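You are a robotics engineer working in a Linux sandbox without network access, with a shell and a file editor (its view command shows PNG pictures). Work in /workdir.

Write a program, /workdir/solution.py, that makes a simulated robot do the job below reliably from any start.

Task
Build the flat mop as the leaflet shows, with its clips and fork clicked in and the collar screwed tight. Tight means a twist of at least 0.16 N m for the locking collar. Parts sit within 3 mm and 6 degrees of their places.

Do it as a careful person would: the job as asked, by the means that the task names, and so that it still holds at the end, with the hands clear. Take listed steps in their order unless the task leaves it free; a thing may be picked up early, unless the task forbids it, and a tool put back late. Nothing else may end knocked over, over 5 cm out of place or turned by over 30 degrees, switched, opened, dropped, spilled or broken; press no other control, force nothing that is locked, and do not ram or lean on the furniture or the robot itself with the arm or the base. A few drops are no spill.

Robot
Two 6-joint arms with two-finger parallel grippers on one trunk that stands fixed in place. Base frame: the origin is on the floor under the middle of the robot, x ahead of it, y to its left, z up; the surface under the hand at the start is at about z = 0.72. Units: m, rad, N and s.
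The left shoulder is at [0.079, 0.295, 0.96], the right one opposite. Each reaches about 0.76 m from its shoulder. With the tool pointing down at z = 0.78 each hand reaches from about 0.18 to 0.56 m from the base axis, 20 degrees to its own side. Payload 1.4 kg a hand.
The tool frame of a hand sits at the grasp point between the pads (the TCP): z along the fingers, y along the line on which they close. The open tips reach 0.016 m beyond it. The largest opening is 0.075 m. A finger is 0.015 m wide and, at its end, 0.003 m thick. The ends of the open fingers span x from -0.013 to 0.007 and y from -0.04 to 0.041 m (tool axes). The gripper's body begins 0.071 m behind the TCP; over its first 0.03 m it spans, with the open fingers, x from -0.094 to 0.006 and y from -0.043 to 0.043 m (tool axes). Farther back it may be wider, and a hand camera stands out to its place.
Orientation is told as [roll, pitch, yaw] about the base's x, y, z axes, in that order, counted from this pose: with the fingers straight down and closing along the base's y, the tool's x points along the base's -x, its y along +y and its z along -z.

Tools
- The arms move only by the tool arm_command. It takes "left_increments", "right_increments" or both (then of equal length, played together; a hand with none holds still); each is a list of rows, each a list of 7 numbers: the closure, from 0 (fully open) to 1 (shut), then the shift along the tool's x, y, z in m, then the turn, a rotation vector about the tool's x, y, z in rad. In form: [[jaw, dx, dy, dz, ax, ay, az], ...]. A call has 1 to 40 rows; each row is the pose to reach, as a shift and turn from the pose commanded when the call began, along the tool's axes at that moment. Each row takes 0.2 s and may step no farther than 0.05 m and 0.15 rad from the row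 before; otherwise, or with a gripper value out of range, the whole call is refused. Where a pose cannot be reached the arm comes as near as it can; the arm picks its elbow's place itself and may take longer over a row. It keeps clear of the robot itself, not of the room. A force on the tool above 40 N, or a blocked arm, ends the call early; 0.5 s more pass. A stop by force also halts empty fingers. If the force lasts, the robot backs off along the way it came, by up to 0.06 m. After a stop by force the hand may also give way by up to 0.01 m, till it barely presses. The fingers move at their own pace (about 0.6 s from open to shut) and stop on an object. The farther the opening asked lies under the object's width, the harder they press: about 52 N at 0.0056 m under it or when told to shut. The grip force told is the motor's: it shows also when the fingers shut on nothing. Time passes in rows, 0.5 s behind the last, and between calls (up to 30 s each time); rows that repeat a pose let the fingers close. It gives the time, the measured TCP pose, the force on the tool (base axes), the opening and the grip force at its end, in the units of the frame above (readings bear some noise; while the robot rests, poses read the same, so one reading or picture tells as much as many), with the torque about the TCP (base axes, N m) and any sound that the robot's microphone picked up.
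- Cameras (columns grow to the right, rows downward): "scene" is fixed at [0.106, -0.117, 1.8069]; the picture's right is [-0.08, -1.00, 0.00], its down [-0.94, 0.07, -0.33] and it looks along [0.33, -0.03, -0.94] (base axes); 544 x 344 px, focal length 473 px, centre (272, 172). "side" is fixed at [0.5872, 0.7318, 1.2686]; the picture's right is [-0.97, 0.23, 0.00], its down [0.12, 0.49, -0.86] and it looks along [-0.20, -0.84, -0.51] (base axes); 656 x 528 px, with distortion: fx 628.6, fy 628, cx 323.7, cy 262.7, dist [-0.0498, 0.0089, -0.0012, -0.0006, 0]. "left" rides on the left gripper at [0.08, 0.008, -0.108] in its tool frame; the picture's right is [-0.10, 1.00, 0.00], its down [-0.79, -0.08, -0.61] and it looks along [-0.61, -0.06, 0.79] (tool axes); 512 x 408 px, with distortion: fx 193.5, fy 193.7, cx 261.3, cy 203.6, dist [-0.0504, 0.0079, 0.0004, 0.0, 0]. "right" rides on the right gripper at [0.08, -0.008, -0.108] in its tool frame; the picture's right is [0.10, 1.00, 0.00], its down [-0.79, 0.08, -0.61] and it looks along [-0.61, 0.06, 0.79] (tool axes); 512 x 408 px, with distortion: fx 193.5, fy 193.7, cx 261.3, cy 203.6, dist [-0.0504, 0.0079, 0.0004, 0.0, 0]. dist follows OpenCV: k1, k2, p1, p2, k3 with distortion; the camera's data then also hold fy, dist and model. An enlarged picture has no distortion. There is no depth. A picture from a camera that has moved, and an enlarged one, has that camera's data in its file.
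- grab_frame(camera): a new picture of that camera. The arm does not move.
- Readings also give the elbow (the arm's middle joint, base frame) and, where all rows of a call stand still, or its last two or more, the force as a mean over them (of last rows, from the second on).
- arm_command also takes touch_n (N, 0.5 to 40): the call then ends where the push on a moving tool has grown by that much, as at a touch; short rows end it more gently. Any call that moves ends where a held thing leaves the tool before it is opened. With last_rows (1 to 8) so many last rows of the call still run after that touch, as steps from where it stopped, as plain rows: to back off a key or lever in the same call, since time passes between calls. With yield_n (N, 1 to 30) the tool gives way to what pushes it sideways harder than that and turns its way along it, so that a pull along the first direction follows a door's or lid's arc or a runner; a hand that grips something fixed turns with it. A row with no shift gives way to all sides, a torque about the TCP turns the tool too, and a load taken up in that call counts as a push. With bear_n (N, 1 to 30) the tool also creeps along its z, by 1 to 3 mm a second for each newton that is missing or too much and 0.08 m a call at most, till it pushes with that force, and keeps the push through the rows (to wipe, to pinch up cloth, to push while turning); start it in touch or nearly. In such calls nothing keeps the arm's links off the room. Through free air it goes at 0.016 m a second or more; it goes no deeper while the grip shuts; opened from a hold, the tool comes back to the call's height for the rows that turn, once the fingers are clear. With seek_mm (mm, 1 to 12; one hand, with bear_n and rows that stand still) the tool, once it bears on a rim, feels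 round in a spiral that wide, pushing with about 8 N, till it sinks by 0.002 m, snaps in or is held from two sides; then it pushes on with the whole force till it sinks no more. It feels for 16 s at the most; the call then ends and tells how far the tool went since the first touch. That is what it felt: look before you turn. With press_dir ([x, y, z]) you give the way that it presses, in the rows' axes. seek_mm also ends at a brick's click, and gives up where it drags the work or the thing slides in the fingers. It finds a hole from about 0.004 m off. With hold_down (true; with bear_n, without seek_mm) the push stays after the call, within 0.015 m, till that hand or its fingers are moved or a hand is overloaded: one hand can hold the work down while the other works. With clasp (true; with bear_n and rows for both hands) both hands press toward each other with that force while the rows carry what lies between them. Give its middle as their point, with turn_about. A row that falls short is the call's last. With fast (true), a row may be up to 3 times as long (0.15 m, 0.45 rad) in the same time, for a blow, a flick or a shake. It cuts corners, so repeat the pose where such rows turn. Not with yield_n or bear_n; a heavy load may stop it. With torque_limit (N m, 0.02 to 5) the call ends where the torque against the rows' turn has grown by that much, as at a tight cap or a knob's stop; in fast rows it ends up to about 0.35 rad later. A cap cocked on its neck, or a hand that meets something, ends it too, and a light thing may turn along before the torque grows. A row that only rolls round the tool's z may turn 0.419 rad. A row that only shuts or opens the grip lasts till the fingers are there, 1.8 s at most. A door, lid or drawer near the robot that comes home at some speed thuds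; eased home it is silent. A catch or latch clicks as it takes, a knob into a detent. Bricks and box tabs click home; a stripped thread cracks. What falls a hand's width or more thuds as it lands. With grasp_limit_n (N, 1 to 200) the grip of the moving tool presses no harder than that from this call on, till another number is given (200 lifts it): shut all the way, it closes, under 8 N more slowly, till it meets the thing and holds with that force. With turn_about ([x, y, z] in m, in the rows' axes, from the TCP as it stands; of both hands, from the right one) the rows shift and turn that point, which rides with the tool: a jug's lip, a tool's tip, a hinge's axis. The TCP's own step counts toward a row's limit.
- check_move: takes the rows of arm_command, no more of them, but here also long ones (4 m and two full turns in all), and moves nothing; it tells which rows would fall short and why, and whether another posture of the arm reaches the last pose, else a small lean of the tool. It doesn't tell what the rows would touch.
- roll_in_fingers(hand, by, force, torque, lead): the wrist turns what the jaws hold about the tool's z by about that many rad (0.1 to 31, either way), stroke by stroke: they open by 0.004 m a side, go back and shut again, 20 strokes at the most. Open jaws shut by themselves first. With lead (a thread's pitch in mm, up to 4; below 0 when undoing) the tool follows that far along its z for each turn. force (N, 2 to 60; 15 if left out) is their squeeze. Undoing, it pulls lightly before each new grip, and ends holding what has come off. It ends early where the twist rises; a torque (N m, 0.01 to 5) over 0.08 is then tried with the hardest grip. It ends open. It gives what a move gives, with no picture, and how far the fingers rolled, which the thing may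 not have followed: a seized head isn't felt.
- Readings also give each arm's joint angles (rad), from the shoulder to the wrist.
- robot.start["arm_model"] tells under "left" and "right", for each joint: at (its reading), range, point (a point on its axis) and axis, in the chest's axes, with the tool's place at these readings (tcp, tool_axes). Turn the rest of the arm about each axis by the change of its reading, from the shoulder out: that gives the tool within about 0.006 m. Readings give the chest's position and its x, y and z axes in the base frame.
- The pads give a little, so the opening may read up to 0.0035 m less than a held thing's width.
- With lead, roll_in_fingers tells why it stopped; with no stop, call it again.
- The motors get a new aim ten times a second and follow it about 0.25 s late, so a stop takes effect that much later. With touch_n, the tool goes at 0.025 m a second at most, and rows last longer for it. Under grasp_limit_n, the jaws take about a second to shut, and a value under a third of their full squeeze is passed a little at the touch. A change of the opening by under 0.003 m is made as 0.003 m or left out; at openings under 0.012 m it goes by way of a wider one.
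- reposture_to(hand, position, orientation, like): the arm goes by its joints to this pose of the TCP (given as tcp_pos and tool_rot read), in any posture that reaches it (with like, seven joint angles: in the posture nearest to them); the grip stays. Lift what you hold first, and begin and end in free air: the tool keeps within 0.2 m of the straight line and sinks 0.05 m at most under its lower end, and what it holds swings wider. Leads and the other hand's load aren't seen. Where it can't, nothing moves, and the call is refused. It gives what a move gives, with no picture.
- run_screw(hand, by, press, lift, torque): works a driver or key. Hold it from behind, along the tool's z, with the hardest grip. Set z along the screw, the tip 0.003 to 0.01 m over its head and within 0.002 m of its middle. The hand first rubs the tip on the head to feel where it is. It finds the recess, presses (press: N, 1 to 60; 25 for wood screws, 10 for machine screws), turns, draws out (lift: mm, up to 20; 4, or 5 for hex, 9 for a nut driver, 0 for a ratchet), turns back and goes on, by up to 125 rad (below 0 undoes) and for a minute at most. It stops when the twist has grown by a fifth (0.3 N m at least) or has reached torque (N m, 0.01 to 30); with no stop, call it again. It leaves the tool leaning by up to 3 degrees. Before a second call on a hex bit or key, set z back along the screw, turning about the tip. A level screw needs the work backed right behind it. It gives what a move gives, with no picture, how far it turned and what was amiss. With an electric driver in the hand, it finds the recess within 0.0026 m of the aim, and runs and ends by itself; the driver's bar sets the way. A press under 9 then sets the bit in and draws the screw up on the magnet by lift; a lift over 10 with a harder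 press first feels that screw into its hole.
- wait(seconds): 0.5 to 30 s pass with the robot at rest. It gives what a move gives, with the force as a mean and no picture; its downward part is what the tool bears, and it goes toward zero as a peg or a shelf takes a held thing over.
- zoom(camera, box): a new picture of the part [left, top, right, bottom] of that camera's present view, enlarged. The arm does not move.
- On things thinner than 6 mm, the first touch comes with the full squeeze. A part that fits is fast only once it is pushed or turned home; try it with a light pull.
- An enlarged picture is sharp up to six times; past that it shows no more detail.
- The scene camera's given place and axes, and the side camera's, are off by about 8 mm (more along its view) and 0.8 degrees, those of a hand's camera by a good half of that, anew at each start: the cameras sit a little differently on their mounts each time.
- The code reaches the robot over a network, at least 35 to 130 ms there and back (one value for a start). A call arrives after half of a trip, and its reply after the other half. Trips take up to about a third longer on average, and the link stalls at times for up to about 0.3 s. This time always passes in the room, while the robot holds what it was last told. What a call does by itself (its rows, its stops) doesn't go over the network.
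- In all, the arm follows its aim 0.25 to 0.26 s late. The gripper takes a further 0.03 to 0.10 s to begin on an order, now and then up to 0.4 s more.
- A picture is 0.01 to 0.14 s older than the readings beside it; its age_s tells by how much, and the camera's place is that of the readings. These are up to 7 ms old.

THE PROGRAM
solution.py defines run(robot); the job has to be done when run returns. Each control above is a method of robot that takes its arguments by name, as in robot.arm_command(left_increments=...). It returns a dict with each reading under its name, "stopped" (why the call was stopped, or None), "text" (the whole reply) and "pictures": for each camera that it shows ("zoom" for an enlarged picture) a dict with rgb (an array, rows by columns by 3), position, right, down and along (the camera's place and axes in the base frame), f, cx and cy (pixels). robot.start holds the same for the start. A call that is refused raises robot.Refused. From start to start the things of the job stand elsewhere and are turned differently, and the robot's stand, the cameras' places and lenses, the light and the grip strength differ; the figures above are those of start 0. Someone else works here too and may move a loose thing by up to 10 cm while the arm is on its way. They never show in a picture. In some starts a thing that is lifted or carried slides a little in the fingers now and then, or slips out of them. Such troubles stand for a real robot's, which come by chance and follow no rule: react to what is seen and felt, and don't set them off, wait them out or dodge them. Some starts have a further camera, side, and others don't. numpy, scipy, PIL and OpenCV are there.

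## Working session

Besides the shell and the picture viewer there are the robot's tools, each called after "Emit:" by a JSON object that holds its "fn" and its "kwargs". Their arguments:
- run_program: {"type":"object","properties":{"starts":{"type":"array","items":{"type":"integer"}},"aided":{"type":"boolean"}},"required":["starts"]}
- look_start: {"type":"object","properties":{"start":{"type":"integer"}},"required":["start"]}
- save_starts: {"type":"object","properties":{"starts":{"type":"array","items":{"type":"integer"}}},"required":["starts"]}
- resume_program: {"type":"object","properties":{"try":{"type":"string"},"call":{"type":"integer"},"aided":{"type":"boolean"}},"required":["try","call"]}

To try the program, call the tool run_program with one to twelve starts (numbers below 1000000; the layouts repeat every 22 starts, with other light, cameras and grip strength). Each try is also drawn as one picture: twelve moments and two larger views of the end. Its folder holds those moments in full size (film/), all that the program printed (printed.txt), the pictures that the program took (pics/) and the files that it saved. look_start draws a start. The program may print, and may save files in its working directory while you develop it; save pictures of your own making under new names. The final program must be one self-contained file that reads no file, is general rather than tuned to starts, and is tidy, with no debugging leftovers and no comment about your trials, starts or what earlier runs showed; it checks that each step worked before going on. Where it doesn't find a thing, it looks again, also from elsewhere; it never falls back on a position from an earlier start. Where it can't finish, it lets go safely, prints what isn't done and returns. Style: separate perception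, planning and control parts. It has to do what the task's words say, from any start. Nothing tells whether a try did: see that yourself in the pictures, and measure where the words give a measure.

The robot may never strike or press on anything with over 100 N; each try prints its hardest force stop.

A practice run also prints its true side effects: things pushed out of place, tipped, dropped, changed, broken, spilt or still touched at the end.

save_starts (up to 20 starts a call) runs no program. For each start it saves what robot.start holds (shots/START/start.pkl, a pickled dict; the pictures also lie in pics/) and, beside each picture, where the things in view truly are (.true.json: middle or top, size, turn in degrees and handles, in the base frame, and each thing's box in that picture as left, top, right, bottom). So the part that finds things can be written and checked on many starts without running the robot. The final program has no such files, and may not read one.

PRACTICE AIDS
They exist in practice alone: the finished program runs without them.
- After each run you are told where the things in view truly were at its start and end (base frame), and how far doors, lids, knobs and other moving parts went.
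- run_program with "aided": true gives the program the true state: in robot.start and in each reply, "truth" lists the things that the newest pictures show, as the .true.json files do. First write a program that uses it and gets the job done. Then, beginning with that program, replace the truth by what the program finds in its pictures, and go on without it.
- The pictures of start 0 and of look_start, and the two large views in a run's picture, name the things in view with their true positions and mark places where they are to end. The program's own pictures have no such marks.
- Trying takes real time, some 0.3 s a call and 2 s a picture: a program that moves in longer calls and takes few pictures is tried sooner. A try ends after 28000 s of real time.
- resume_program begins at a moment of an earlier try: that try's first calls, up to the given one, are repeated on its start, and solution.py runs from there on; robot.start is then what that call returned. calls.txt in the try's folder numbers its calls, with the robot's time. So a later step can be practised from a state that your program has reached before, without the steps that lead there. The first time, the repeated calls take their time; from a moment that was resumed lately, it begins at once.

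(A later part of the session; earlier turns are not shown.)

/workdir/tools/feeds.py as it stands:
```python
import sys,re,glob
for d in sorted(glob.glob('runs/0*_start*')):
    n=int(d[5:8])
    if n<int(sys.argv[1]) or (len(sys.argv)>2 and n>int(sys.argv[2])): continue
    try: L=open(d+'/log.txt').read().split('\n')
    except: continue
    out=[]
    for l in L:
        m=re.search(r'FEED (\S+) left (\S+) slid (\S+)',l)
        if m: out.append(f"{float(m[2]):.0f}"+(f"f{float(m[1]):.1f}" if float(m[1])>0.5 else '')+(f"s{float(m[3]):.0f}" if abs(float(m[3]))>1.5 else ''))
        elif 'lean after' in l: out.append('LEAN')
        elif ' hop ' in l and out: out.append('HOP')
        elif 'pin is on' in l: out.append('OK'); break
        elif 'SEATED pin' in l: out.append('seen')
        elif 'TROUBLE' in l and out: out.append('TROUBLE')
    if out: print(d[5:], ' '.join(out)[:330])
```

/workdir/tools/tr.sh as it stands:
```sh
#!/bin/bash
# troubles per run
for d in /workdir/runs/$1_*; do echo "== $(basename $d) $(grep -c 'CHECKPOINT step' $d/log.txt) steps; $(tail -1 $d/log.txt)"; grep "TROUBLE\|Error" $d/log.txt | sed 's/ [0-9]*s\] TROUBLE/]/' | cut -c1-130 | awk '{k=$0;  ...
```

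Emit:
{"fn": "run_program", "kwargs": {"starts": [53,54,55,56,57,58,59,60,61,62,63], "aided": true}}

```text
start 53: the program ran to its end; ended at 1448 s after 912 calls; force stops 0; side effects: none; picture: runs/061_start53/film.png
truly, at the start (base frame, m): mop plate middle [0.349, -0.416, 0.729], turned -74.0 degrees; handle socket middle [0.531, -0.322, 0.759], turned -126.0 degrees; pivot pin middle [0.479, -0.39, 0.728], turned -84.0 degrees; handle tube middle [0.537, -0.509, 0.834], turned -92.0 degrees; cloth clip middle [0.366, -0.18, 0.73], turned 17.0 degrees; cloth clip middle [0.54, -0.169, 0.73], turned 156.0 degrees; cloth clip middle [0.621, -0.262, 0.73], turned 28.0 degrees; cloth clip middle [0.349, -0.102, 0.73], turned 5.0 degrees; swivel fork middle [0.559, 0.054, 0.736], turned -9.0 degrees; locking collar middle [0.588, -0.41, 0.733], turned 11.0 degrees; handle stand middle [0.537, -0.509, 0.745], turned -92.0 degrees; brown card box lid flap middle [0.533, 0.175, 0.721], turned to 0.0 degrees (shut 90.0, open 0.0); brown card box right lid wing middle [0.432, 0.271, 0.721], turned to 0.0 degrees (shut 90.0, open 0.0)
truly, at the end (base frame, m): mop plate middle [0.348, -0.413, 0.729], turned -75.0 degrees; handle socket middle [0.348, -0.413, 0.783], turned -78.0 degrees; pivot pin middle [0.351, -0.425, 0.762], turned -75.0 degrees; handle tube middle [0.348, -0.413, 0.888], turned 127.0 degrees; cloth clip middle [0.35, -0.511, 0.739], turned -100.0 degrees; cloth clip middle [0.301, -0.327, 0.739], turned -24.0 degrees; cloth clip middle [0.394, -0.499, 0.739], turned -17.0 degrees; cloth clip middle [0.346, -0.315, 0.739], turned -49.0 degrees; swivel fork middle [0.348, -0.413, 0.751], turned 105.0 degrees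; locking collar middle [0.348, -0.413, 0.817], turned 11.0 degrees; brown card box right back ear middle [0.422, 0.378, 0.721], turned to 0.0 degrees (shut 90.0, open 0.0); brown card box right lid wing middle [0.432, 0.271, 0.721], turned to 0.0 degrees (shut 90.0, open 0.0); brown card box right side middle [0.422, 0.487, 0.721], turned to 0.0 degrees (shut 90.0, open 0.0); brown card box back wall middle [0.533, 0.378, 0.721], turned to -0.0 degrees (shut 90.0, open 0.0); brown card box lid middle [0.533, 0.274, 0.721], turned to 0.0 degrees (shut 90.0, open 0.0); handle stand middle [0.537, -0.508, 0.745], turned -92.0 degrees
truly, parts that move: brown card box lid flap turns from 90 (shut) to 0 (open) degrees: 0 at the start, 0 to 0 on the way, 0 at the end; brown card box right lid wing turns from 90 (shut) to 0 (open) degrees: 0 at the start, 0 to 0 on the way, 0 at the end; brown card box right back ear turns from 90 (shut) to 0 (open) degrees: 0 at the start, 0 to 0 on the way, 0 at the end; brown card box right side turns from 90 (shut) to 0 (open) degrees: 0 at the start, 0 to 0 on the way, 0 at the end; brown card box back wall turns from 90 (shut) to 0 (open) degrees: -0 at the start, -0 to -0 on the way, -0 at the end; brown card box lid turns from 90 (shut) to 0 (open) degrees: 0 at the start, 0 to 0 on the way, 0 at the end; brown card box right front ear turns from 90 (shut) to 0 (open) degrees: -0 at the start, -0 to -0 on the way, -0 at the end; brown card box left lid wing turns from 90 (shut) to 0 (open) degrees: 0 at the start, 0 to 0 on the way, 0 at the end

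start 54: the program ran to its end; ended at 2145 s after 1474 calls; force stops 0; side effects: none; picture: runs/061_start54/film.png
truly, at the start (base frame, m): mop plate middle [0.434, -0.162, 0.729], turned 30.0 degrees; handle socket middle [0.457, -0.32, 0.759], turned 105.0 degrees; pivot pin middle [0.716, -0.194, 0.728], turned 158.0 degrees; handle tube middle [0.549, -0.399, 0.834], turned -110.0 degrees; cloth clip middle [0.499, 0.085, 0.73], turned -88.0 degrees; cloth clip middle [0.441, 0.045, 0.73], turned -83.0 degrees; cloth clip middle [0.621, -0.092, 0.73], turned 168.0 degrees; cloth clip middle [0.72, 0.083, 0.73], turned 35.0 degrees; swivel fork middle [0.356, 0.121, 0.736], turned 83.0 degrees; locking collar middle [0.31, -0.406, 0.733], turned 99.0 degrees; brown card box right back ear middle [0.422, 0.478, 0.721], turned to 0.0 degrees (shut 90.0, open 0.0); brown card box right side middle [0.422, 0.587, 0.721], turned to 0.0 degrees (shut 90.0, open 0.0); brown card box right lid wing middle [0.432, 0.371, 0.721], turned to 0.0 degrees (shut 90.0, open 0.0); brown card box back wall middle [0.533, 0.478, 0.721], turned to -0.0 degrees (shut 90.0, open 0.0); brown card box middle [0.533, 0.586, 0.721], turned 180.0 degrees; brown card box lid middle [0.533, 0.374, 0.721], turned to 0.0 degrees (shut 90.0, open 0.0)
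truly, at the end (base frame, m): mop plate middle [0.373, -0.196, 0.729], turned 29.0 degrees; handle socket middle [0.373, -0.196, 0.783], turned 26.0 degrees; pivot pin middle [0.383, -0.19, 0.762], turned 29.0 degrees; handle tube middle [0.373, -0.195, 0.888], turned 124.0 degrees; cloth clip middle [0.467, -0.169, 0.739], turned 109.0 degrees; cloth clip middle [0.302, -0.262, 0.739], turned 57.0 degrees; cloth clip middle [0.279, -0.222, 0.739], turned -133.0 degrees; cloth clip middle [0.445, -0.129, 0.739], turned -137.0 degrees; swivel fork middle [0.373, -0.196, 0.751], turned 29.0 degrees; locking collar middle [0.373, -0.196, 0.817], turned 60.0 degrees; brown card box right lid wing middle [0.432, 0.371, 0.721], turned to 0.0 degrees (shut 90.0, open 0.0); brown card box right back ear middle [0.422, 0.478, 0.721], turned to 0.0 degrees (shut 90.0, open 0.0); handle stand middle [0.548, -0.399, 0.745], turned -110.0 degrees; brown card box right side middle [0.422, 0.587, 0.721], turned to 0.0 degrees (shut 90.0, open 0.0); brown card box lid middle [0.533, 0.374, 0.721], turned to 0.0 degrees (shut 90.0, open 0.0); brown card box lid flap middle [0.533, 0.275, 0.721], turned to 0.0 degrees (shut 90.0, open 0.0)
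truly, parts that move: brown card box right back ear turns from 90 (shut) to 0 (open) degrees: 0 at the start, 0 to 0 on the way, 0 at the end; brown card box right side turns from 90 (shut) to 0 (open) degrees: 0 at the start, 0 to 0 on the way, 0 at the end; brown card box right lid wing turns from 90 (shut) to 0 (open) degrees: 0 at the start, 0 to 0 on the way, 0 at the end; brown card box back wall turns from 90 (shut) to 0 (open) degrees: -0 at the start, -0 to -0 on the way, -0 at the end; brown card box lid turns from 90 (shut) to 0 (open) degrees: 0 at the start, 0 to 0 on the way, 0 at the end; brown card box lid flap turns from 90 (shut) to 0 (open) degrees: 0 at the start, 0 to 0 on the way, 0 at the end; brown card box left lid wing turns from 90 (shut) to 0 (open) degrees: 0 at the start, 0 to 0 on the way, 0 at the end; brown card box left back ear turns from 90 (shut) to 0 (open) degrees: 0 at the start, 0 to 0 on the way, 0 at the end

start 55: the program ran to its end; ended at 1666 s after 1003 calls; force stops 0; side effects: none; picture: runs/061_start55/film.png
truly, at the start (base frame, m): mop plate middle [0.487, -0.126, 0.729], turned 3.0 degrees; handle socket middle [0.414, -0.275, 0.759], turned 55.0 degrees; pivot pin middle [0.487, -0.262, 0.728], turned 123.0 degrees; handle tube middle [0.532, -0.391, 0.834], turned -70.0 degrees; cloth clip middle [0.533, -0.023, 0.73], turned -131.0 degrees; cloth clip middle [0.455, 0.165, 0.73], turned -172.0 degrees; cloth clip middle [0.455, -0.004, 0.73], turned -124.0 degrees; cloth clip middle [0.71, 0.095, 0.73], turned 50.0 degrees; swivel fork middle [0.63, 0.086, 0.736], turned 49.0 degrees; locking collar middle [0.295, -0.412, 0.733], turned 42.0 degrees; brown card box right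 back ear middle [0.422, 0.478, 0.721], turned to 0.0 degrees (shut 90.0, open 0.0); brown card box right side middle [0.422, 0.587, 0.721], turned to 0.0 degrees (shut 90.0, open 0.0); brown card box right lid wing middle [0.432, 0.371, 0.721], turned to 0.0 degrees (shut 90.0, open 0.0); brown card box back wall middle [0.533, 0.478, 0.721], turned to -0.0 degrees (shut 90.0, open 0.0); brown card box middle [0.533, 0.586, 0.721], turned 180.0 degrees; brown card box lid middle [0.533, 0.374, 0.721], turned to 0.0 degrees (shut 90.0, open 0.0)
truly, at the end (base frame, m): mop plate middle [0.495, -0.126, 0.729], turned 3.0 degrees; handle socket middle [0.495, -0.126, 0.783], turned 0.0 degrees; pivot pin middle [0.484, -0.127, 0.762], turned -177.0 degrees; handle tube middle [0.495, -0.126, 0.888], turned -45.0 degrees; cloth clip middle [0.401, -0.153, 0.739], turned -3.0 degrees; cloth clip middle [0.588, -0.099, 0.739], turned 119.0 degrees; cloth clip middle [0.591, -0.145, 0.739], turned -5.0 degrees; cloth clip middle [0.399, -0.107, 0.739], turned 43.0 degrees; swivel fork middle [0.495, -0.126, 0.751], turned -177.0 degrees; locking collar middle [0.495, -0.126, 0.817], turned -55.0 degrees; brown card box right lid wing middle [0.432, 0.371, 0.721], turned to 0.0 degrees (shut 90.0, open 0.0); brown card box right back ear middle [0.422, 0.478, 0.721], turned to 0.0 degrees (shut 90.0, open 0.0); handle stand middle [0.532, -0.391, 0.745], turned -70.0 degrees; brown card box right side middle [0.422, 0.587, 0.721], turned to 0.0 degrees (shut 90.0, open 0.0); brown card box lid middle [0.533, 0.374, 0.721], turned to 0.0 degrees (shut 90.0, open 0.0); brown card box lid flap middle [0.533, 0.275, 0.721], turned to 0.0 degrees (shut 90.0, open 0.0)
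truly, parts that move: brown card box right back ear turns from 90 (shut) to 0 (open) degrees: 0 at the start, 0 to 0 on the way, 0 at the end; brown card box right side turns from 90 (shut) to 0 (open) degrees: 0 at the start, 0 to 0 on the way, 0 at the end; brown card box right lid wing turns from 90 (shut) to 0 (open) degrees: 0 at the start, 0 to 0 on the way, 0 at the end; brown card box back wall turns from 90 (shut) to 0 (open) degrees: -0 at the start, -0 to -0 on the way, -0 at the end; brown card box lid turns from 90 (shut) to 0 (open) degrees: 0 at the start, 0 to 0 on the way, 0 at the end; brown card box lid flap turns from 90 (shut) to 0 (open) degrees: 0 at the start, 0 to 0 on the way, 0 at the end; brown card box left lid wing turns from 90 (shut) to 0 (open) degrees: 0 at the start, 0 to 0 on the way, 0 at the end; brown card box left back ear turns from 90 (shut) to 0 (open) degrees: 0 at the start, 0 to 0 on the way, 0 at the end

start 56: the program ran to its end; ended at 1576 s after 961 calls; force stops 0; side effects: none; picture: runs/061_start56/film.png
truly, at the start (base frame, m): mop plate middle [0.373, 0.054, 0.729], turned 75.0 degrees; handle socket middle [0.576, -0.122, 0.759], turned -88.0 degrees; pivot pin middle [0.543, -0.319, 0.728], turned -37.0 degrees; handle tube middle [0.602, -0.199, 0.834], turned -77.0 degrees; cloth clip middle [0.539, 0.019, 0.73], turned 41.0 degrees; cloth clip middle [0.524, 0.306, 0.73], turned 4.0 degrees; cloth clip middle [0.733, 0.169, 0.73], turned -70.0 degrees; cloth clip middle [0.471, 0.306, 0.73], turned 158.0 degrees; swivel fork middle [0.313, 0.282, 0.736], turned -175.0 degrees; locking collar middle [0.37, -0.148, 0.733], turned 111.0 degrees; brown card box lid flap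 middle [0.583, 0.425, 0.721], turned to 0.0 degrees (shut 90.0, open 0.0); brown card box right lid wing middle [0.482, 0.521, 0.721], turned to 0.0 degrees (shut 90.0, open 0.0)
truly, at the end (base frame, m): mop plate middle [0.372, 0.054, 0.729], turned 74.0 degrees; handle socket middle [0.372, 0.054, 0.783], turned -109.0 degrees; pivot pin middle [0.375, 0.064, 0.762], turned 74.0 degrees; handle tube middle [0.372, 0.053, 0.888], turned -177.0 degrees; cloth clip middle [0.376, 0.151, 0.739], turned -27.0 degrees; cloth clip middle [0.324, -0.032, 0.739], turned 128.0 degrees; cloth clip middle [0.42, 0.139, 0.739], turned -147.0 degrees; cloth clip middle [0.369, -0.044, 0.739], turned 14.0 degrees; swivel fork middle [0.372, 0.054, 0.751], turned 74.0 degrees; locking collar middle [0.372, 0.054, 0.817], turned 142.0 degrees; brown card box right lid wing middle [0.482, 0.521, 0.721], turned to 0.0 degrees (shut 90.0, open 0.0)
truly, parts that move: brown card box lid flap turns from 90 (shut) to 0 (open) degrees: 0 at the start, 0 to 0 on the way, 0 at the end; brown card box right lid wing turns from 90 (shut) to 0 (open) degrees: 0 at the start, 0 to 0 on the way, 0 at the end; brown card box lid turns from 90 (shut) to 0 (open) degrees: 0 at the start, 0 to 0 on the way, 0 at the end; brown card box left lid wing turns from 90 (shut) to 0 (open) degrees: 0 at the start, 0 to 0 on the way, 0 at the end; brown card box right back ear turns from 90 (shut) to 0 (open) degrees: 0 at the start, 0 to 0 on the way, 0 at the end; brown card box back wall turns from 90 (shut) to 0 (open) degrees: -0 at the start, -0 to -0 on the way, -0 at the end

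start 57: the program ran to its end; ended at 1472 s after 909 calls; force stops 0; side effects: none; picture: runs/061_start57/film.png
truly, at the start (base frame, m): mop plate middle [0.402, -0.19, 0.729], turned -93.0 degrees; handle socket middle [0.576, -0.238, 0.759], turned 36.0 degrees; pivot pin middle [0.584, -0.079, 0.728], turned 1.0 degrees; handle tube middle [0.488, -0.466, 0.834], turned -112.0 degrees; cloth clip middle [0.488, 0.098, 0.73], turned -113.0 degrees; cloth clip middle [0.498, 0.015, 0.73], turned 145.0 degrees; cloth clip middle [0.465, 0.154, 0.73], turned -157.0 degrees; cloth clip middle [0.411, -0.009, 0.73], turned 130.0 degrees; swivel fork middle [0.291, 0.109, 0.736], turned -96.0 degrees; locking collar middle [0.46, -0.382, 0.733], turned -95.0 degrees; brown card box right lid wing middle [0.432, 0.321, 0.721], turned to 0.0 degrees (shut 90.0, open 0.0); brown card box lid flap middle [0.533, 0.225, 0.721], turned to 0.0 degrees (shut 90.0, open 0.0); brown card box lid middle [0.533, 0.324, 0.721], turned to 0.0 degrees (shut 90.0, open 0.0); brown card box right back ear middle [0.422, 0.428, 0.721], turned to 0.0 degrees (shut 90.0, open 0.0)
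truly, at the end (base frame, m): mop plate middle [0.397, -0.19, 0.729], turned -94.0 degrees; handle socket middle [0.397, -0.191, 0.783], turned 85.0 degrees; pivot pin middle [0.397, -0.201, 0.762], turned -93.0 degrees; handle tube middle [0.397, -0.191, 0.888], turned 145.0 degrees; cloth clip middle [0.414, -0.287, 0.739], turned 143.0 degrees; cloth clip middle [0.426, -0.097, 0.739], turned 12.0 degrees; cloth clip middle [0.368, -0.284, 0.739], turned -166.0 degrees; cloth clip middle [0.38, -0.094, 0.739], turned 94.0 degrees; swivel fork middle [0.397, -0.19, 0.751], turned 86.0 degrees; locking collar middle [0.397, -0.191, 0.817], turned -161.0 degrees; brown card box right back ear middle [0.422, 0.428, 0.721], turned to 0.0 degrees (shut 90.0, open 0.0); brown card box right lid wing middle [0.432, 0.321, 0.721], turned to 0.0 degrees (shut 90.0, open 0.0); brown card box right side middle [0.422, 0.537, 0.721], turned to 0.0 degrees (shut 90.0, open 0.0); handle stand middle [0.488, -0.466, 0.745], turned -112.0 degrees; brown card box lid middle [0.533, 0.324, 0.721], turned to 0.0 degrees (shut 90.0, open 0.0); brown card box back wall middle [0.533, 0.428, 0.721], turned to -0.0 degrees (shut 90.0, open 0.0)
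truly, parts that move: brown card box right lid wing turns from 90 (shut) to 0 (open) degrees: 0 at the start, 0 to 0 on the way, 0 at the end; brown card box lid flap turns from 90 (shut) to 0 (open) degrees: 0 at the start, 0 to 0 on the way, 0 at the end; brown card box lid turns from 90 (shut) to 0 (open) degrees: 0 at the start, 0 to 0 on the way, 0 at the end; brown card box right back ear turns from 90 (shut) to 0 (open) degrees: 0 at the start, 0 to 0 on the way, 0 at the end; brown card box right side turns from 90 (shut) to 0 (open) degrees: 0 at the start, 0 to 0 on the way, 0 at the end; brown card box back wall turns from 90 (shut) to 0 (open) degrees: -0 at the start, -0 to -0 on the way, -0 at the end; brown card box left lid wing turns from 90 (shut) to 0 (open) degrees: 0 at the start, 0 to 0 on the way, 0 at the end

start 58: the program ran to its end; ended at 1504 s after 938 calls; force stops 0; side effects: none; picture: runs/061_start58/film.png
truly, at the start (base frame, m): mop plate middle [0.361, -0.063, 0.729], turned 101.0 degrees; handle socket middle [0.529, -0.49, 0.759], turned -115.0 degrees; pivot pin middle [0.513, -0.134, 0.728], turned -142.0 degrees; handle tube middle [0.581, -0.301, 0.834], turned -69.0 degrees; cloth clip middle [0.527, -0.202, 0.73], turned -1.0 degrees; cloth clip middle [0.624, -0.187, 0.73], turned 148.0 degrees; cloth clip middle [0.322, 0.168, 0.73], turned -55.0 degrees; cloth clip middle [0.701, -0.078, 0.73], turned 152.0 degrees; swivel fork middle [0.628, 0.168, 0.736], turned -105.0 degrees; locking collar middle [0.314, -0.265, 0.733], turned -151.0 degrees; handle stand middle [0.581, -0.301, 0.745], turned -69.0 degrees; brown card box lid flap middle [0.533, 0.275, 0.721], turned to 0.0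 degrees (shut 90.0, open 0.0); brown card box right lid wing middle [0.432, 0.371, 0.721], turned to 0.0 degrees (shut 90.0, open 0.0)
truly, at the end (base frame, m): mop plate middle [0.353, -0.058, 0.729], turned 100.0 degrees; handle socket middle [0.353, -0.058, 0.783], turned -83.0 degrees; pivot pin middle [0.354, -0.069, 0.762], turned -80.0 degrees; handle tube middle [0.353, -0.058, 0.888], turned -26.0 degrees; cloth clip middle [0.391, -0.147, 0.739], turned -140.0 degrees; cloth clip middle [0.359, 0.04, 0.739], turned -105.0 degrees; cloth clip middle [0.314, 0.032, 0.739], turned 160.0 degrees; cloth clip middle [0.346, -0.155, 0.739], turned 54.0 degrees; swivel fork middle [0.353, -0.058, 0.751], turned 100.0 degrees; locking collar middle [0.353, -0.058, 0.817], turned -64.0 degrees; brown card box right lid wing middle [0.432, 0.371, 0.721], turned to 0.0 degrees (shut 90.0, open 0.0); brown card box right back ear middle [0.422, 0.478, 0.721], turned to 0.0 degrees (shut 90.0, open 0.0); brown card box right side middle [0.422, 0.587, 0.721], turned to 0.0 degrees (shut 90.0, open 0.0); brown card box lid middle [0.533, 0.374, 0.721], turned to 0.0 degrees (shut 90.0, open 0.0); brown card box lid flap middle [0.533, 0.275, 0.721], turned to 0.0 degrees (shut 90.0, open 0.0); brown card box back wall middle [0.533, 0.478, 0.721], turned to -0.0 degrees (shut 90.0, open 0.0)
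truly, parts that move: brown card box lid flap turns from 90 (shut) to 0 (open) degrees: 0 at the start, 0 to 0 on the way, 0 at the end; brown card box right lid wing turns from 90 (shut) to 0 (open) degrees: 0 at the start, 0 to 0 on the way, 0 at the end; brown card box right back ear turns from 90 (shut) to 0 (open) degrees: 0 at the start, 0 to 0 on the way, 0 at the end; brown card box right side turns from 90 (shut) to 0 (open) degrees: 0 at the start, 0 to 0 on the way, 0 at the end; brown card box lid turns from 90 (shut) to 0 (open) degrees: 0 at the start, 0 to 0 on the way, 0 at the end; brown card box back wall turns from 90 (shut) to 0 (open) degrees: -0 at the start, -0 to -0 on the way, -0 at the end; brown card box left lid wing turns from 90 (shut) to 0 (open) degrees: 0 at the start, 0 to 0 on the way, 0 at the end; brown card box left back ear turns from 90 (shut) to 0 (open) degrees: 0 at the start, 0 to 0 on the way, 0 at the end

start 59: the program ran to its end; ended at 1463 s after 934 calls; force stops 0; side effects: none; picture: runs/061_start59/film.png
truly, at the start (base frame, m): mop plate middle [0.336, -0.196, 0.729], turned 100.0 degrees; handle socket middle [0.271, -0.532, 0.759], turned 78.0 degrees; pivot pin middle [0.371, -0.461, 0.728], turned 5.0 degrees; handle tube middle [0.477, -0.374, 0.834], turned -86.0 degrees; cloth clip middle [0.535, -0.153, 0.73], turned -170.0 degrees; cloth clip middle [0.571, -0.287, 0.73], turned 52.0 degrees; cloth clip middle [0.496, -0.262, 0.73], turned -126.0 degrees; cloth clip middle [0.582, 0.064, 0.73], turned 173.0 degrees; swivel fork middle [0.459, -0.04, 0.736], turned -127.0 degrees; locking collar middle [0.401, -0.595, 0.733], turned -150.0 degrees; brown card box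 lid flap middle [0.533, 0.175, 0.721], turned to 0.0 degrees (shut 90.0, open 0.0); brown card box right lid wing middle [0.432, 0.271, 0.721], turned to 0.0 degrees (shut 90.0, open 0.0)
truly, at the end (base frame, m): mop plate middle [0.336, -0.193, 0.729], turned 99.0 degrees; handle socket middle [0.336, -0.193, 0.783], turned 96.0 degrees; pivot pin middle [0.334, -0.182, 0.762], turned 99.0 degrees; handle tube middle [0.336, -0.193, 0.888], turned -54.0 degrees; cloth clip middle [0.373, -0.283, 0.739], turned -64.0 degrees; cloth clip middle [0.298, -0.103, 0.739], turned -90.0 degrees; cloth clip middle [0.328, -0.29, 0.739], turned -163.0 degrees; cloth clip middle [0.344, -0.095, 0.739], turned -22.0 degrees; swivel fork middle [0.336, -0.193, 0.751], turned 99.0 degrees; locking collar middle [0.336, -0.193, 0.817], turned -152.0 degrees; brown card box right back ear middle [0.422, 0.378, 0.721], turned to 0.0 degrees (shut 90.0, open 0.0); handle stand middle [0.477, -0.374, 0.745], turned -86.0 degrees; brown card box right lid wing middle [0.432, 0.271, 0.721], turned to 0.0 degrees (shut 90.0, open 0.0); brown card box right side middle [0.422, 0.487, 0.721], turned to 0.0 degrees (shut 90.0, open 0.0); brown card box back wall middle [0.533, 0.378, 0.721], turned to -0.0 degrees (shut 90.0, open 0.0); brown card box lid middle [0.533, 0.274, 0.721], turned to 0.0 degrees (shut 90.0, open 0.0)
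truly, parts that move: brown card box lid flap turns from 90 (shut) to 0 (open) degrees: 0 at the start, 0 to 0 on the way, 0 at the end; brown card box right lid wing turns from 90 (shut) to 0 (open) degrees: 0 at the start, 0 to 0 on the way, 0 at the end; brown card box right back ear turns from 90 (shut) to 0 (open) degrees: 0 at the start, 0 to 0 on the way, 0 at the end; brown card box right side turns from 90 (shut) to 0 (open) degrees: 0 at the start, 0 to 0 on the way, 0 at the end; brown card box back wall turns from 90 (shut) to 0 (open) degrees: -0 at the start, -0 to -0 on the way, -0 at the end; brown card box lid turns from 90 (shut) to 0 (open) degrees: 0 at the start, 0 to 0 on the way, 0 at the end; brown card box right front ear turns from 90 (shut) to 0 (open) degrees: -0 at the start, -0 to -0 on the way, -0 at the end; brown card box left lid wing turns from 90 (shut) to 0 (open) degrees: 0 at the start, 0 to 0 on the way, 0 at the end

start 60: the program ran to its end; ended at 1590 s after 974 calls; force stops 0; side effects: none; picture: runs/061_start60/film.png
truly, at the start (base frame, m): mop plate middle [0.458, -0.11, 0.729], turned -90.0 degrees; handle socket middle [0.449, -0.364, 0.759], turned 6.0 degrees; pivot pin middle [0.582, 0.001, 0.728], turned -64.0 degrees; handle tube middle [0.536, -0.329, 0.834], turned -80.0 degrees; cloth clip middle [0.365, 0.102, 0.73], turned 53.0 degrees; cloth clip middle [0.417, 0.19, 0.73], turned 40.0 degrees; cloth clip middle [0.505, 0.125, 0.73], turned -10.0 degrees; cloth clip middle [0.634, -0.078, 0.73], turned -130.0 degrees; swivel fork middle [0.354, -0.129, 0.736], turned -28.0 degrees; locking collar middle [0.679, -0.343, 0.733], turned -31.0 degrees; handle stand middle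 [0.536, -0.329, 0.745], turned -80.0 degrees; brown card box lid flap middle [0.533, 0.275, 0.721], turned to 0.0 degrees (shut 90.0, open 0.0); brown card box right lid wing middle [0.432, 0.371, 0.721], turned to 0.0 degrees (shut 90.0, open 0.0)
truly, at the end (base frame, m): mop plate middle [0.457, -0.114, 0.729], turned -90.0 degrees; handle socket middle [0.457, -0.114, 0.783], turned 87.0 degrees; pivot pin middle [0.457, -0.102, 0.762], turned 90.0 degrees; handle tube middle [0.457, -0.114, 0.888], turned 162.0 degrees; cloth clip middle [0.434, -0.018, 0.739], turned -109.0 degrees; cloth clip middle [0.433, -0.208, 0.739], turned 151.0 degrees; cloth clip middle [0.48, -0.019, 0.739], turned 132.0 degrees; cloth clip middle [0.479, -0.209, 0.739], turned -167.0 degrees; swivel fork middle [0.457, -0.114, 0.751], turned -90.0 degrees; locking collar middle [0.457, -0.114, 0.817], turned 15.0 degrees; brown card box right lid wing middle [0.432, 0.371, 0.721], turned to 0.0 degrees (shut 90.0, open 0.0); brown card box right back ear middle [0.422, 0.478, 0.721], turned to 0.0 degrees (shut 90.0, open 0.0); handle stand middle [0.536, -0.329, 0.745], turned -80.0 degrees; brown card box right side middle [0.422, 0.587, 0.721], turned to 0.0 degrees (shut 90.0, open 0.0); brown card box lid middle [0.533, 0.374, 0.721], turned to 0.0 degrees (shut 90.0, open 0.0); brown card box lid flap middle [0.533, 0.275, 0.721], turned to 0.0 degrees (shut 90.0, open 0.0)
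truly, parts that move: brown card box lid flap turns from 90 (shut) to 0 (open) degrees: 0 at the start, 0 to 0 on the way, 0 at the end; brown card box right lid wing turns from 90 (shut) to 0 (open) degrees: 0 at the start, 0 to 0 on the way, 0 at the end; brown card box right back ear turns from 90 (shut) to 0 (open) degrees: 0 at the start, 0 to 0 on the way, 0 at the end; brown card box right side turns from 90 (shut) to 0 (open) degrees: 0 at the start, 0 to 0 on the way, 0 at the end; brown card box lid turns from 90 (shut) to 0 (open) degrees: 0 at the start, 0 to 0 on the way, 0 at the end; brown card box left lid wing turns from 90 (shut) to 0 (open) degrees: 0 at the start, 0 to 0 on the way, 0 at the end; brown card box back wall turns from 90 (shut) to 0 (open) degrees: -0 at the start, -0 to -0 on the way, -0 at the end

start 61: the program ran to its end; ended at 1571 s after 971 calls; force stops 0; side effects: none; picture: runs/061_start61/film.png
truly, at the start (base frame, m): mop plate middle [0.355, -0.061, 0.729], turned -108.0 degrees; handle socket middle [0.562, -0.376, 0.759], turned 77.0 degrees; pivot pin middle [0.651, 0.089, 0.728], turned -133.0 degrees; handle tube middle [0.604, -0.179, 0.834], turned -54.0 degrees; cloth clip middle [0.515, 0.02, 0.73], turned 121.0 degrees; cloth clip middle [0.376, 0.167, 0.73], turned 158.0 degrees; cloth clip middle [0.655, 0.177, 0.73], turned 112.0 degrees; cloth clip middle [0.514, 0.22, 0.73], turned 83.0 degrees; swivel fork middle [0.446, 0.163, 0.736], turned -55.0 degrees; locking collar middle [0.333, -0.279, 0.733], turned -98.0 degrees; brown card box lid flap middle [0.533, 0.375, 0.721], turned to 0.0 degrees (shut 90.0, open 0.0); brown card box right lid wing middle [0.432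, 0.471, 0.721], turned to 0.0 degrees (shut 90.0, open 0.0); brown card box lid middle [0.533, 0.474, 0.721], turned to 0.0 degrees (shut 90.0, open 0.0); brown card box right back ear middle [0.422, 0.578, 0.721], turned to 0.0 degrees (shut 90.0, open 0.0); handle stand middle [0.604, -0.179, 0.745], turned -54.0 degrees
truly, at the end (base frame, m): mop plate middle [0.342, -0.076, 0.729], turned -110.0 degrees; handle socket middle [0.342, -0.076, 0.783], turned 67.0 degrees; pivot pin middle [0.345, -0.066, 0.762], turned 71.0 degrees; handle tube middle [0.342, -0.076, 0.888], turned 9.0 degrees; cloth clip middle [0.395, 0.006, 0.739], turned 105.0 degrees; cloth clip middle [0.288, -0.158, 0.739], turned -14.0 degrees; cloth clip middle [0.331, -0.173, 0.739], turned 13.0 degrees; cloth clip middle [0.352, 0.021, 0.739], turned -117.0 degrees; swivel fork middle [0.342, -0.076, 0.751], turned -110.0 degrees; locking collar middle [0.342, -0.076, 0.817], turned -68.0 degrees; brown card box right lid wing middle [0.432, 0.471, 0.721], turned to 0.0 degrees (shut 90.0, open 0.0); brown card box right back ear middle [0.422, 0.578, 0.721], turned to 0.0 degrees (shut 90.0, open 0.0); brown card box lid flap middle [0.533, 0.375, 0.721], turned to 0.0 degrees (shut 90.0, open 0.0); brown card box lid middle [0.533, 0.474, 0.721], turned to 0.0 degrees (shut 90.0, open 0.0)
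truly, parts that move: brown card box lid flap turns from 90 (shut) to 0 (open) degrees: 0 at the start, 0 to 0 on the way, 0 at the end; brown card box right lid wing turns from 90 (shut) to 0 (open) degrees: 0 at the start, 0 to 0 on the way, 0 at the end; brown card box lid turns from 90 (shut) to 0 (open) degrees: 0 at the start, 0 to 0 on the way, 0 at the end; brown card box right back ear turns from 90 (shut) to 0 (open) degrees: 0 at the start, 0 to 0 on the way, 0 at the end; brown card box left lid wing turns from 90 (shut) to 0 (open) degrees: 0 at the start, 0 to 0 on the way, 0 at the end; brown card box left back ear turns from 90 (shut) to 0 (open) degrees: 0 at the start, 0 to 0 on the way, 0 at the end; brown card box back wall turns from 90 (shut) to 0 (open) degrees: -0 at the start, -0 to -0 on the way, -0 at the end

start 62: the program ran to its end; ended at 1603 s after 970 calls; force stops 0; side effects: none; picture: runs/061_start62/film.png
truly, at the start (base frame, m): mop plate middle [0.385, -0.1, 0.729], turned -82.0 degrees; handle socket middle [0.444, 0.133, 0.759], turned 97.0 degrees; pivot pin middle [0.337, 0.261, 0.728], turned -135.0 degrees; handle tube middle [0.523, -0.194, 0.834], turned -111.0 degrees; cloth clip middle [0.641, 0.208, 0.73], turned 152.0 degrees; cloth clip middle [0.56, 0.081, 0.73], turned -29.0 degrees; cloth clip middle [0.536, 0.243, 0.73], turned -160.0 degrees; cloth clip middle [0.37, 0.42, 0.73], turned -66.0 degrees; swivel fork middle [0.341, 0.116, 0.736], turned 115.0 degrees; locking collar middle [0.626, -0.009, 0.733], turned 86.0 degrees; handle stand middle [0.523, -0.194, 0.745], turned -111.0 degrees; brown card box lid flap middle [0.533, 0.475, 0.721], turned to 0.0 degrees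 (shut 90.0, open 0.0)
truly, at the end (base frame, m): mop plate middle [0.384, -0.108, 0.729], turned -83.0 degrees; handle socket middle [0.385, -0.108, 0.783], turned 93.0 degrees; pivot pin middle [0.383, -0.096, 0.762], turned 96.0 degrees; handle tube middle [0.385, -0.108, 0.888], turned -117.0 degrees; cloth clip middle [0.374, -0.205, 0.739], turned -95.0 degrees; cloth clip middle [0.419, -0.2, 0.739], turned 38.0 degrees; cloth clip middle [0.395, -0.011, 0.739], turned 138.0 degrees; cloth clip middle [0.349, -0.017, 0.739], turned -130.0 degrees; swivel fork middle [0.385, -0.109, 0.751], turned 96.0 degrees; locking collar middle [0.385, -0.108, 0.817], turned 69.0 degrees; brown card box right lid wing middle [0.432, 0.571, 0.721], turned to 0.0 degrees (shut 90.0, open 0.0); handle stand middle [0.523, -0.193, 0.745], turned -111.0 degrees; brown card box lid flap middle [0.533, 0.475, 0.721], turned to 0.0 degrees (shut 90.0, open 0.0)
truly, parts that move: brown card box lid flap turns from 90 (shut) to 0 (open) degrees: 0 at the start, 0 to 0 on the way, 0 at the end; brown card box right lid wing turns from 90 (shut) to 0 (open) degrees: 0 at the start, 0 to 0 on the way, 0 at the end; brown card box lid turns from 90 (shut) to 0 (open) degrees: 0 at the start, 0 to 0 on the way, 0 at the end; brown card box right back ear turns from 90 (shut) to 0 (open) degrees: 0 at the start, 0 to 0 on the way, 0 at the end; brown card box left lid wing turns from 90 (shut) to 0 (open) degrees: 0 at the start, 0 to 0 on the way, 0 at the end; brown card box back wall turns from 90 (shut) to 0 (open) degrees: -0 at the start, -0 to -0 on the way, -0 at the end

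start 63: the program ran to its end; ended at 1595 s after 974 calls; force stops 0; side effects: none; picture: runs/061_start63/film.png
truly, at the start (base frame, m): mop plate middle [0.382, -0.069, 0.729], turned 158.0 degrees; handle socket middle [0.653, -0.023, 0.759], turned -83.0 degrees; pivot pin middle [0.594, -0.396, 0.728], turned 161.0 degrees; handle tube middle [0.545, -0.261, 0.834], turned -61.0 degrees; cloth clip middle [0.344, 0.193, 0.73], turned 14.0 degrees; cloth clip middle [0.688, 0.231, 0.73], turned -14.0 degrees; cloth clip middle [0.588, -0.158, 0.73], turned 56.0 degrees; cloth clip middle [0.46, 0.163, 0.73], turned 111.0 degrees; swivel fork middle [0.548, 0.07, 0.736], turned 178.0 degrees; locking collar middle [0.5, -0.381, 0.733], turned -7.0 degrees; brown card box right back ear middle [0.472, 0.528, 0.721], turned to 0.0 degrees (shut 90.0, open 0.0); brown card box right lid wing middle [0.482, 0.421, 0.721], turned to 0.0 degrees (shut 90.0, open 0.0); brown card box right side middle [0.472, 0.637, 0.721], turned to 0.0 degrees (shut 90.0, open 0.0); brown card box back wall middle [0.583, 0.528, 0.721], turned to -0.0 degrees (shut 90.0, open 0.0); brown card box lid middle [0.583, 0.424, 0.721], turned to 0.0 degrees (shut 90.0, open 0.0); brown card box middle [0.583, 0.636, 0.721], turned 180.0 degrees
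truly, at the end (base frame, m): mop plate middle [0.385, -0.071, 0.729], turned 157.0 degrees; handle socket middle [0.385, -0.071, 0.783], turned -27.0 degrees; pivot pin middle [0.395, -0.076, 0.762], turned -24.0 degrees; handle tube middle [0.385, -0.071, 0.888], turned 176.0 degrees; cloth clip middle [0.306, -0.013, 0.739], turned -1.0 degrees; cloth clip middle [0.481, -0.087, 0.739], turned -92.0 degrees; cloth clip middle [0.463, -0.13, 0.739], turned 54.0 degrees; cloth clip middle [0.288, -0.055, 0.739], turned 62.0 degrees; swivel fork middle [0.385, -0.071, 0.751], turned -24.0 degrees; locking collar middle [0.385, -0.071, 0.817], turned -29.0 degrees; brown card box right lid wing middle [0.482, 0.421, 0.721], turned to 0.0 degrees (shut 90.0, open 0.0); brown card box right back ear middle [0.472, 0.528, 0.721], turned to 0.0 degrees (shut 90.0, open 0.0); handle stand middle [0.548, -0.261, 0.745], turned -61.0 degrees
truly, parts that move: brown card box right back ear turns from 90 (shut) to 0 (open) degrees: 0 at the start, 0 to 0 on the way, 0 at the end; brown card box right lid wing turns from 90 (shut) to 0 (open) degrees: 0 at the start, 0 to 0 on the way, 0 at the end; brown card box right side turns from 90 (shut) to 0 (open) degrees: 0 at the start, 0 to 0 on the way, 0 at the end; brown card box back wall turns from 90 (shut) to 0 (open) degrees: -0 at the start, -0 to -0 on the way, -0 at the end; brown card box lid turns from 90 (shut) to 0 (open) degrees: 0 at the start, 0 to 0 on the way, 0 at the end; brown card box lid flap turns from 90 (shut) to 0 (open) degrees: 0 at the start, 0 to 0 on the way, 0 at the end; brown card box left lid wing turns from 90 (shut) to 0 (open) degrees: 0 at the start, 0 to 0 on the way, 0 at the end;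 brown card box left back ear turns from 90 (shut) to 0 (open) degrees: 0 at the start, 0 to 0 on the way, 0 at the end
```

```bash
cd /workdir; tools/tr.sh 061; python tools/feeds.py 61; grep -h VERDICT runs/061*/log.txt | sed 's/ y0 t0//g; s/  */ /g' | cut -c1-330; grep -h "twist" runs/061*/printed.txt | tr '\n' ' '
```

```text
== 061_start53 9 steps; [911 74s] END

== 061_start54 13 steps; [1473 153s] END
[68] the fingers missed the clip 
[617] the pin does not go in  +
== 061_start55 10 steps; [1002 106s] END
[296] the fork is not where it was 
== 061_start56 9 steps; [960 90s] END

== 061_start57 10 steps; [908 137s] END
[175] the fingers missed the clip 
== 061_start58 10 steps; [937 87s] END
[107] the fingers missed the clip 
== 061_start59 10 steps; [933 105s] END
[134] the clip is not where it was 
== 061_start60 11 steps; [973 105s] END
[68] the fingers missed the clip 
[182] something holds up the right hand 
== 061_start61 9 steps; [970 90s] END

== 061_start62 11 steps; [969 113s] END
[442] the fingers met something on the way to the tube  +
== 061_start63 9 steps; [973 103s] END

061_start53 6 2 -2 32f1.0 31 26f1.1 23f0.7 19f1.0 16f1.0 13f1.1 8f1.3 4f1.0 1f1.0 1f1.2s2 1f2.1s4 seen seen OK
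061_start54 6 4 2 -4f0.8s2 37f1.0 37f1.8s2 38f2.5s8 LEAN 6f1.0s5 2s5 -1s5 HOP 7 3 -1 36f1.0 36f1.1 36f1.9s3 36f2.5s3 36f3.5s6 39f3.9s15 LEAN 6f1.0s5 1s5 -3s5 HOP 7 6 5f0.9 HOP 6 5 4f0.8 -4f1.4 37f1.0 37f1.7s2 37f2.5s2 37f3.4s13 LEAN 9f1.0s2 3f0.8s3 -3s3 HOP 6 4 -1f0.7 37f1.0 37f1.1s2 37f1.8s3 37f2.6s3 37f3.5s9 LEAN 5f1.0s3 1s2 -3s2 HOP 6 5 
061_start55 6 3 3 3f1.2 44f1.0 44f2.1 44f2.9 37f3.8s6 26f1.8s5 24s5 23f0.9s5 15f1.5s5 14s5 7f1.2s5 6f0.6s5 0f1.3s5 -1f0.8s6 seen OK
061_start56 5 1 -4 34f1.0 30f1.0 25f1.0 20f0.7 18 16f0.9 10f1.5 5f0.9 1f0.8 -0f0.7 seen OK
061_start57 5 2 -2 33f1.0 29f0.6 25 21 17 13 9 5 1 -0 seen OK
061_start58 6 2 0 -2 35f1.0 33f1.1 29f1.4 24f1.4 21f1.1 16f1.3 14f0.9 10f1.4 7f1.3s2 3f1.6s3 1f1.4s3 -0f1.7s7 seen OK
061_start59 5 2 -3 33f1.0 31f0.5 26f1.2 23f0.7 19f1.0 15f1.1 12f1.1 8f1.3 4f1.2 0f1.1 -0f1.3 seen OK
061_start60 6 6 6f0.9s2 HOP 5 1 -3 30f1.0 30 29f0.8 21f1.5 20f0.5 11f1.3 11 5f1.0 3f0.6 1f1.0 1f1.4s2 seen seen OK
061_start61 6 5 5f1.0 HOP 6 5 5f0.8 HOP 6 1 -2 33f1.0 29f0.7 27f0.6 21f0.9 18f0.6 15f0.8 11f1.0 11f1.0 11f1.9 11f2.7s2 0f3.6s3 0f1.8s3 0f2.7s4 seen OK
061_start62 5 3 3f0.6 HOP 4 4 4f0.9 HOP 6 3 -1 36f1.0 33f1.1 29f1.2 26f1.2 21f1.4 17f1.3 12f1.3 10f1.2 10f1.6 10f2.5 -0f3.2s3 seen OK
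061_start63 5 5 4f0.9 HOP 5 4 4f0.8 HOP 6 3 -1 35f1.0 32f0.6 29f0.9 22f1.1 21 17f1.1 11f0.9 8 5f0.8 -0f1.0 seen OK
[911 74s] VERDICT so [ 0 0 54] y-3 t0 | pi [12 0 33] y0 t3 | tu [ 0 0 159] | cl [ 95 -23 10] | cl [-95 -23 10] | cl [95 22 10] | cl [-95 23 10] | fo [ 0 0 22] | co [ 0 0 88] latched True
[1473 153s] VERDICT so [ 0 0 54] y-3 t0 | pi [12 0 33] y0 t4 | tu [ 0 1 159] | cl [ 95 -22 10] | cl [-94 -23 10] | cl [-95 23 10] | cl [95 24 10] | fo [ 0 0 22] | co [ 0 0 88] latched True
[1002 106s] VERDICT so [ 0 0 54] y-3 t0 | pi [-11 0 33] y0 t2 | tu [ 0 0 159] | cl [-95 -22 10] | cl [94 22 10] | cl [ 95 -24 10] | cl [-95 24 10] | fo [ 0 0 22] | co [ 0 0 88] latched True
[960 90s] VERDICT so [ 0 0 54] y-2 t0 | pi [10 0 33] y0 t4 | tu [ -1 0 159] | cl [94 23 10] | cl [-96 22 10] | cl [ 95 -23 10] | cl [-95 -24 10] | fo [ 0 0 22] | co [ 0 0 88] latched True
[908 137s] VERDICT so [ 1 0 54] | pi [11 1 33] y1 t3 | tu [ 1 0 159] | cl [96 24 10] | cl [-95 22 10] | cl [ 96 -22 10] | cl [-95 -24 10] | fo [ 0 0 22] | co [ 1 0 88] latched True
[937 87s] VERDICT so [ 0 0 54] y-2 t0 | pi [-11 1 33] y0 t3 | tu [ 0 0 159] | cl [-94 -22 10] | cl [ 95 -23 10] | cl [95 23 10] | cl [-94 24 10] | fo [ 0 0 22] | co [ 0 0 88] latched True
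[933 105s] VERDICT so [ 0 0 54] y-3 t0 | pi [11 0 33] y0 t3 | tu [ 0 0 159] | cl [-95 -22 10] | cl [95 23 10] | cl [-95 23 10] | cl [ 96 -23 10] | fo [ 0 0 22] | co [ 0 0 88] latched True
[973 105s] VERDICT so [ 0 0 54] y-3 t0 | pi [-12 0 33] y0 t3 | tu [ 0 0 159] | cl [-96 -23 10] | cl [ 94 -24 10] | cl [-95 23 10] | cl [95 22 10] | fo [ 0 0 22] | co [ 0 0 88] latched True
[970 90s] VERDICT so [ 0 0 54] y-3 t0 | pi [-10 -1 33] y1 t4 | tu [ 0 0 159] | cl [-95 22 10] | cl [ 96 -23 10] | cl [95 23 10] | cl [-95 -24 10] | fo [ 0 0 22] | co [ 0 0 88] latched True
[969 113s] VERDICT so [ 0 1 54] y-4 t0 | pi [-12 0 33] y0 t3 | tu [ 0 1 159] | cl [ 95 -22 10] | cl [96 24 10] | cl [-95 23 10] | cl [-95 -24 10] | fo [ 1 1 22] | co [ 0 1 88] latched True
[973 103s] VERDICT so [ 0 0 54] y-4 t0 | pi [-11 1 33] y-1 t2 | tu [ 0 0 159] | cl [ 95 -23 10] | cl [-95 -23 10] | cl [-95 24 10] | cl [96 23 10] | fo [ 0 0 22] y-1 t0 | co [ 0 0 88] latched True
```

```bash
cd /workdir; ls; wc -l src/*.py; ls runs | tail -30; grep -h "taken a twist" runs/061*/log.txt
```

```text
exp.py
pics
runs
shots
solution.py
src
src_bak_025
src_bak_030
src_bak_031
src_bak_033
src_bak_036
src_bak_042
src_bak_049
src_bak_054
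start0
tools
view
   204 src/a_geometry.py
    62 src/b_kinematics.py
   308 src/c_models.py
   292 src/d_perception.py
    70 src/e_calibration.py
   174 src/e_search.py
   276 src/e_vision.py
   149 src/f_planning.py
   242 src/g_transfer.py
   175 src/h_control.py
   257 src/i_worker.py
   375 src/j_fitter.py
    99 src/k_screw.py
   143 src/l_main.py
  2826 total
054_start37
054_start38
054_start39
054_start40
054_start41
054_start44
055_start44
056_start44
057_start36
058_start44
059_start44
060_start45
060_start46
060_start47
060_start48
060_start49
060_start50
060_start51
060_start52
061_start53
061_start54
061_start55
061_start56
061_start57
061_start58
061_start59
061_start60
061_start61
061_start62
061_start63
[875 70s] PRINT The collar has taken a twist of 0.23 N m.
[1419 145s] PRINT The collar has taken a twist of 0.25 N m.
[948 99s] PRINT The collar has taken a twist of 0.23 N m.
[927 85s] PRINT The collar has taken a twist of 0.23 N m.
[856 129s] PRINT The collar has taken a twist of 0.25 N m.
[884 80s] PRINT The collar has taken a twist of 0.24 N m.
[882 97s] PRINT The collar has taken a twist of 0.24 N m.
[939 99s] PRINT The collar has taken a twist of 0.23 N m.
[915 80s] PRINT The collar has taken a twist of 0.24 N m.
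[936 108s] PRINT The collar has taken a twist of 0.23 N m.
[920 94s] PRINT The collar has taken a twist of 0.24 N m.
```

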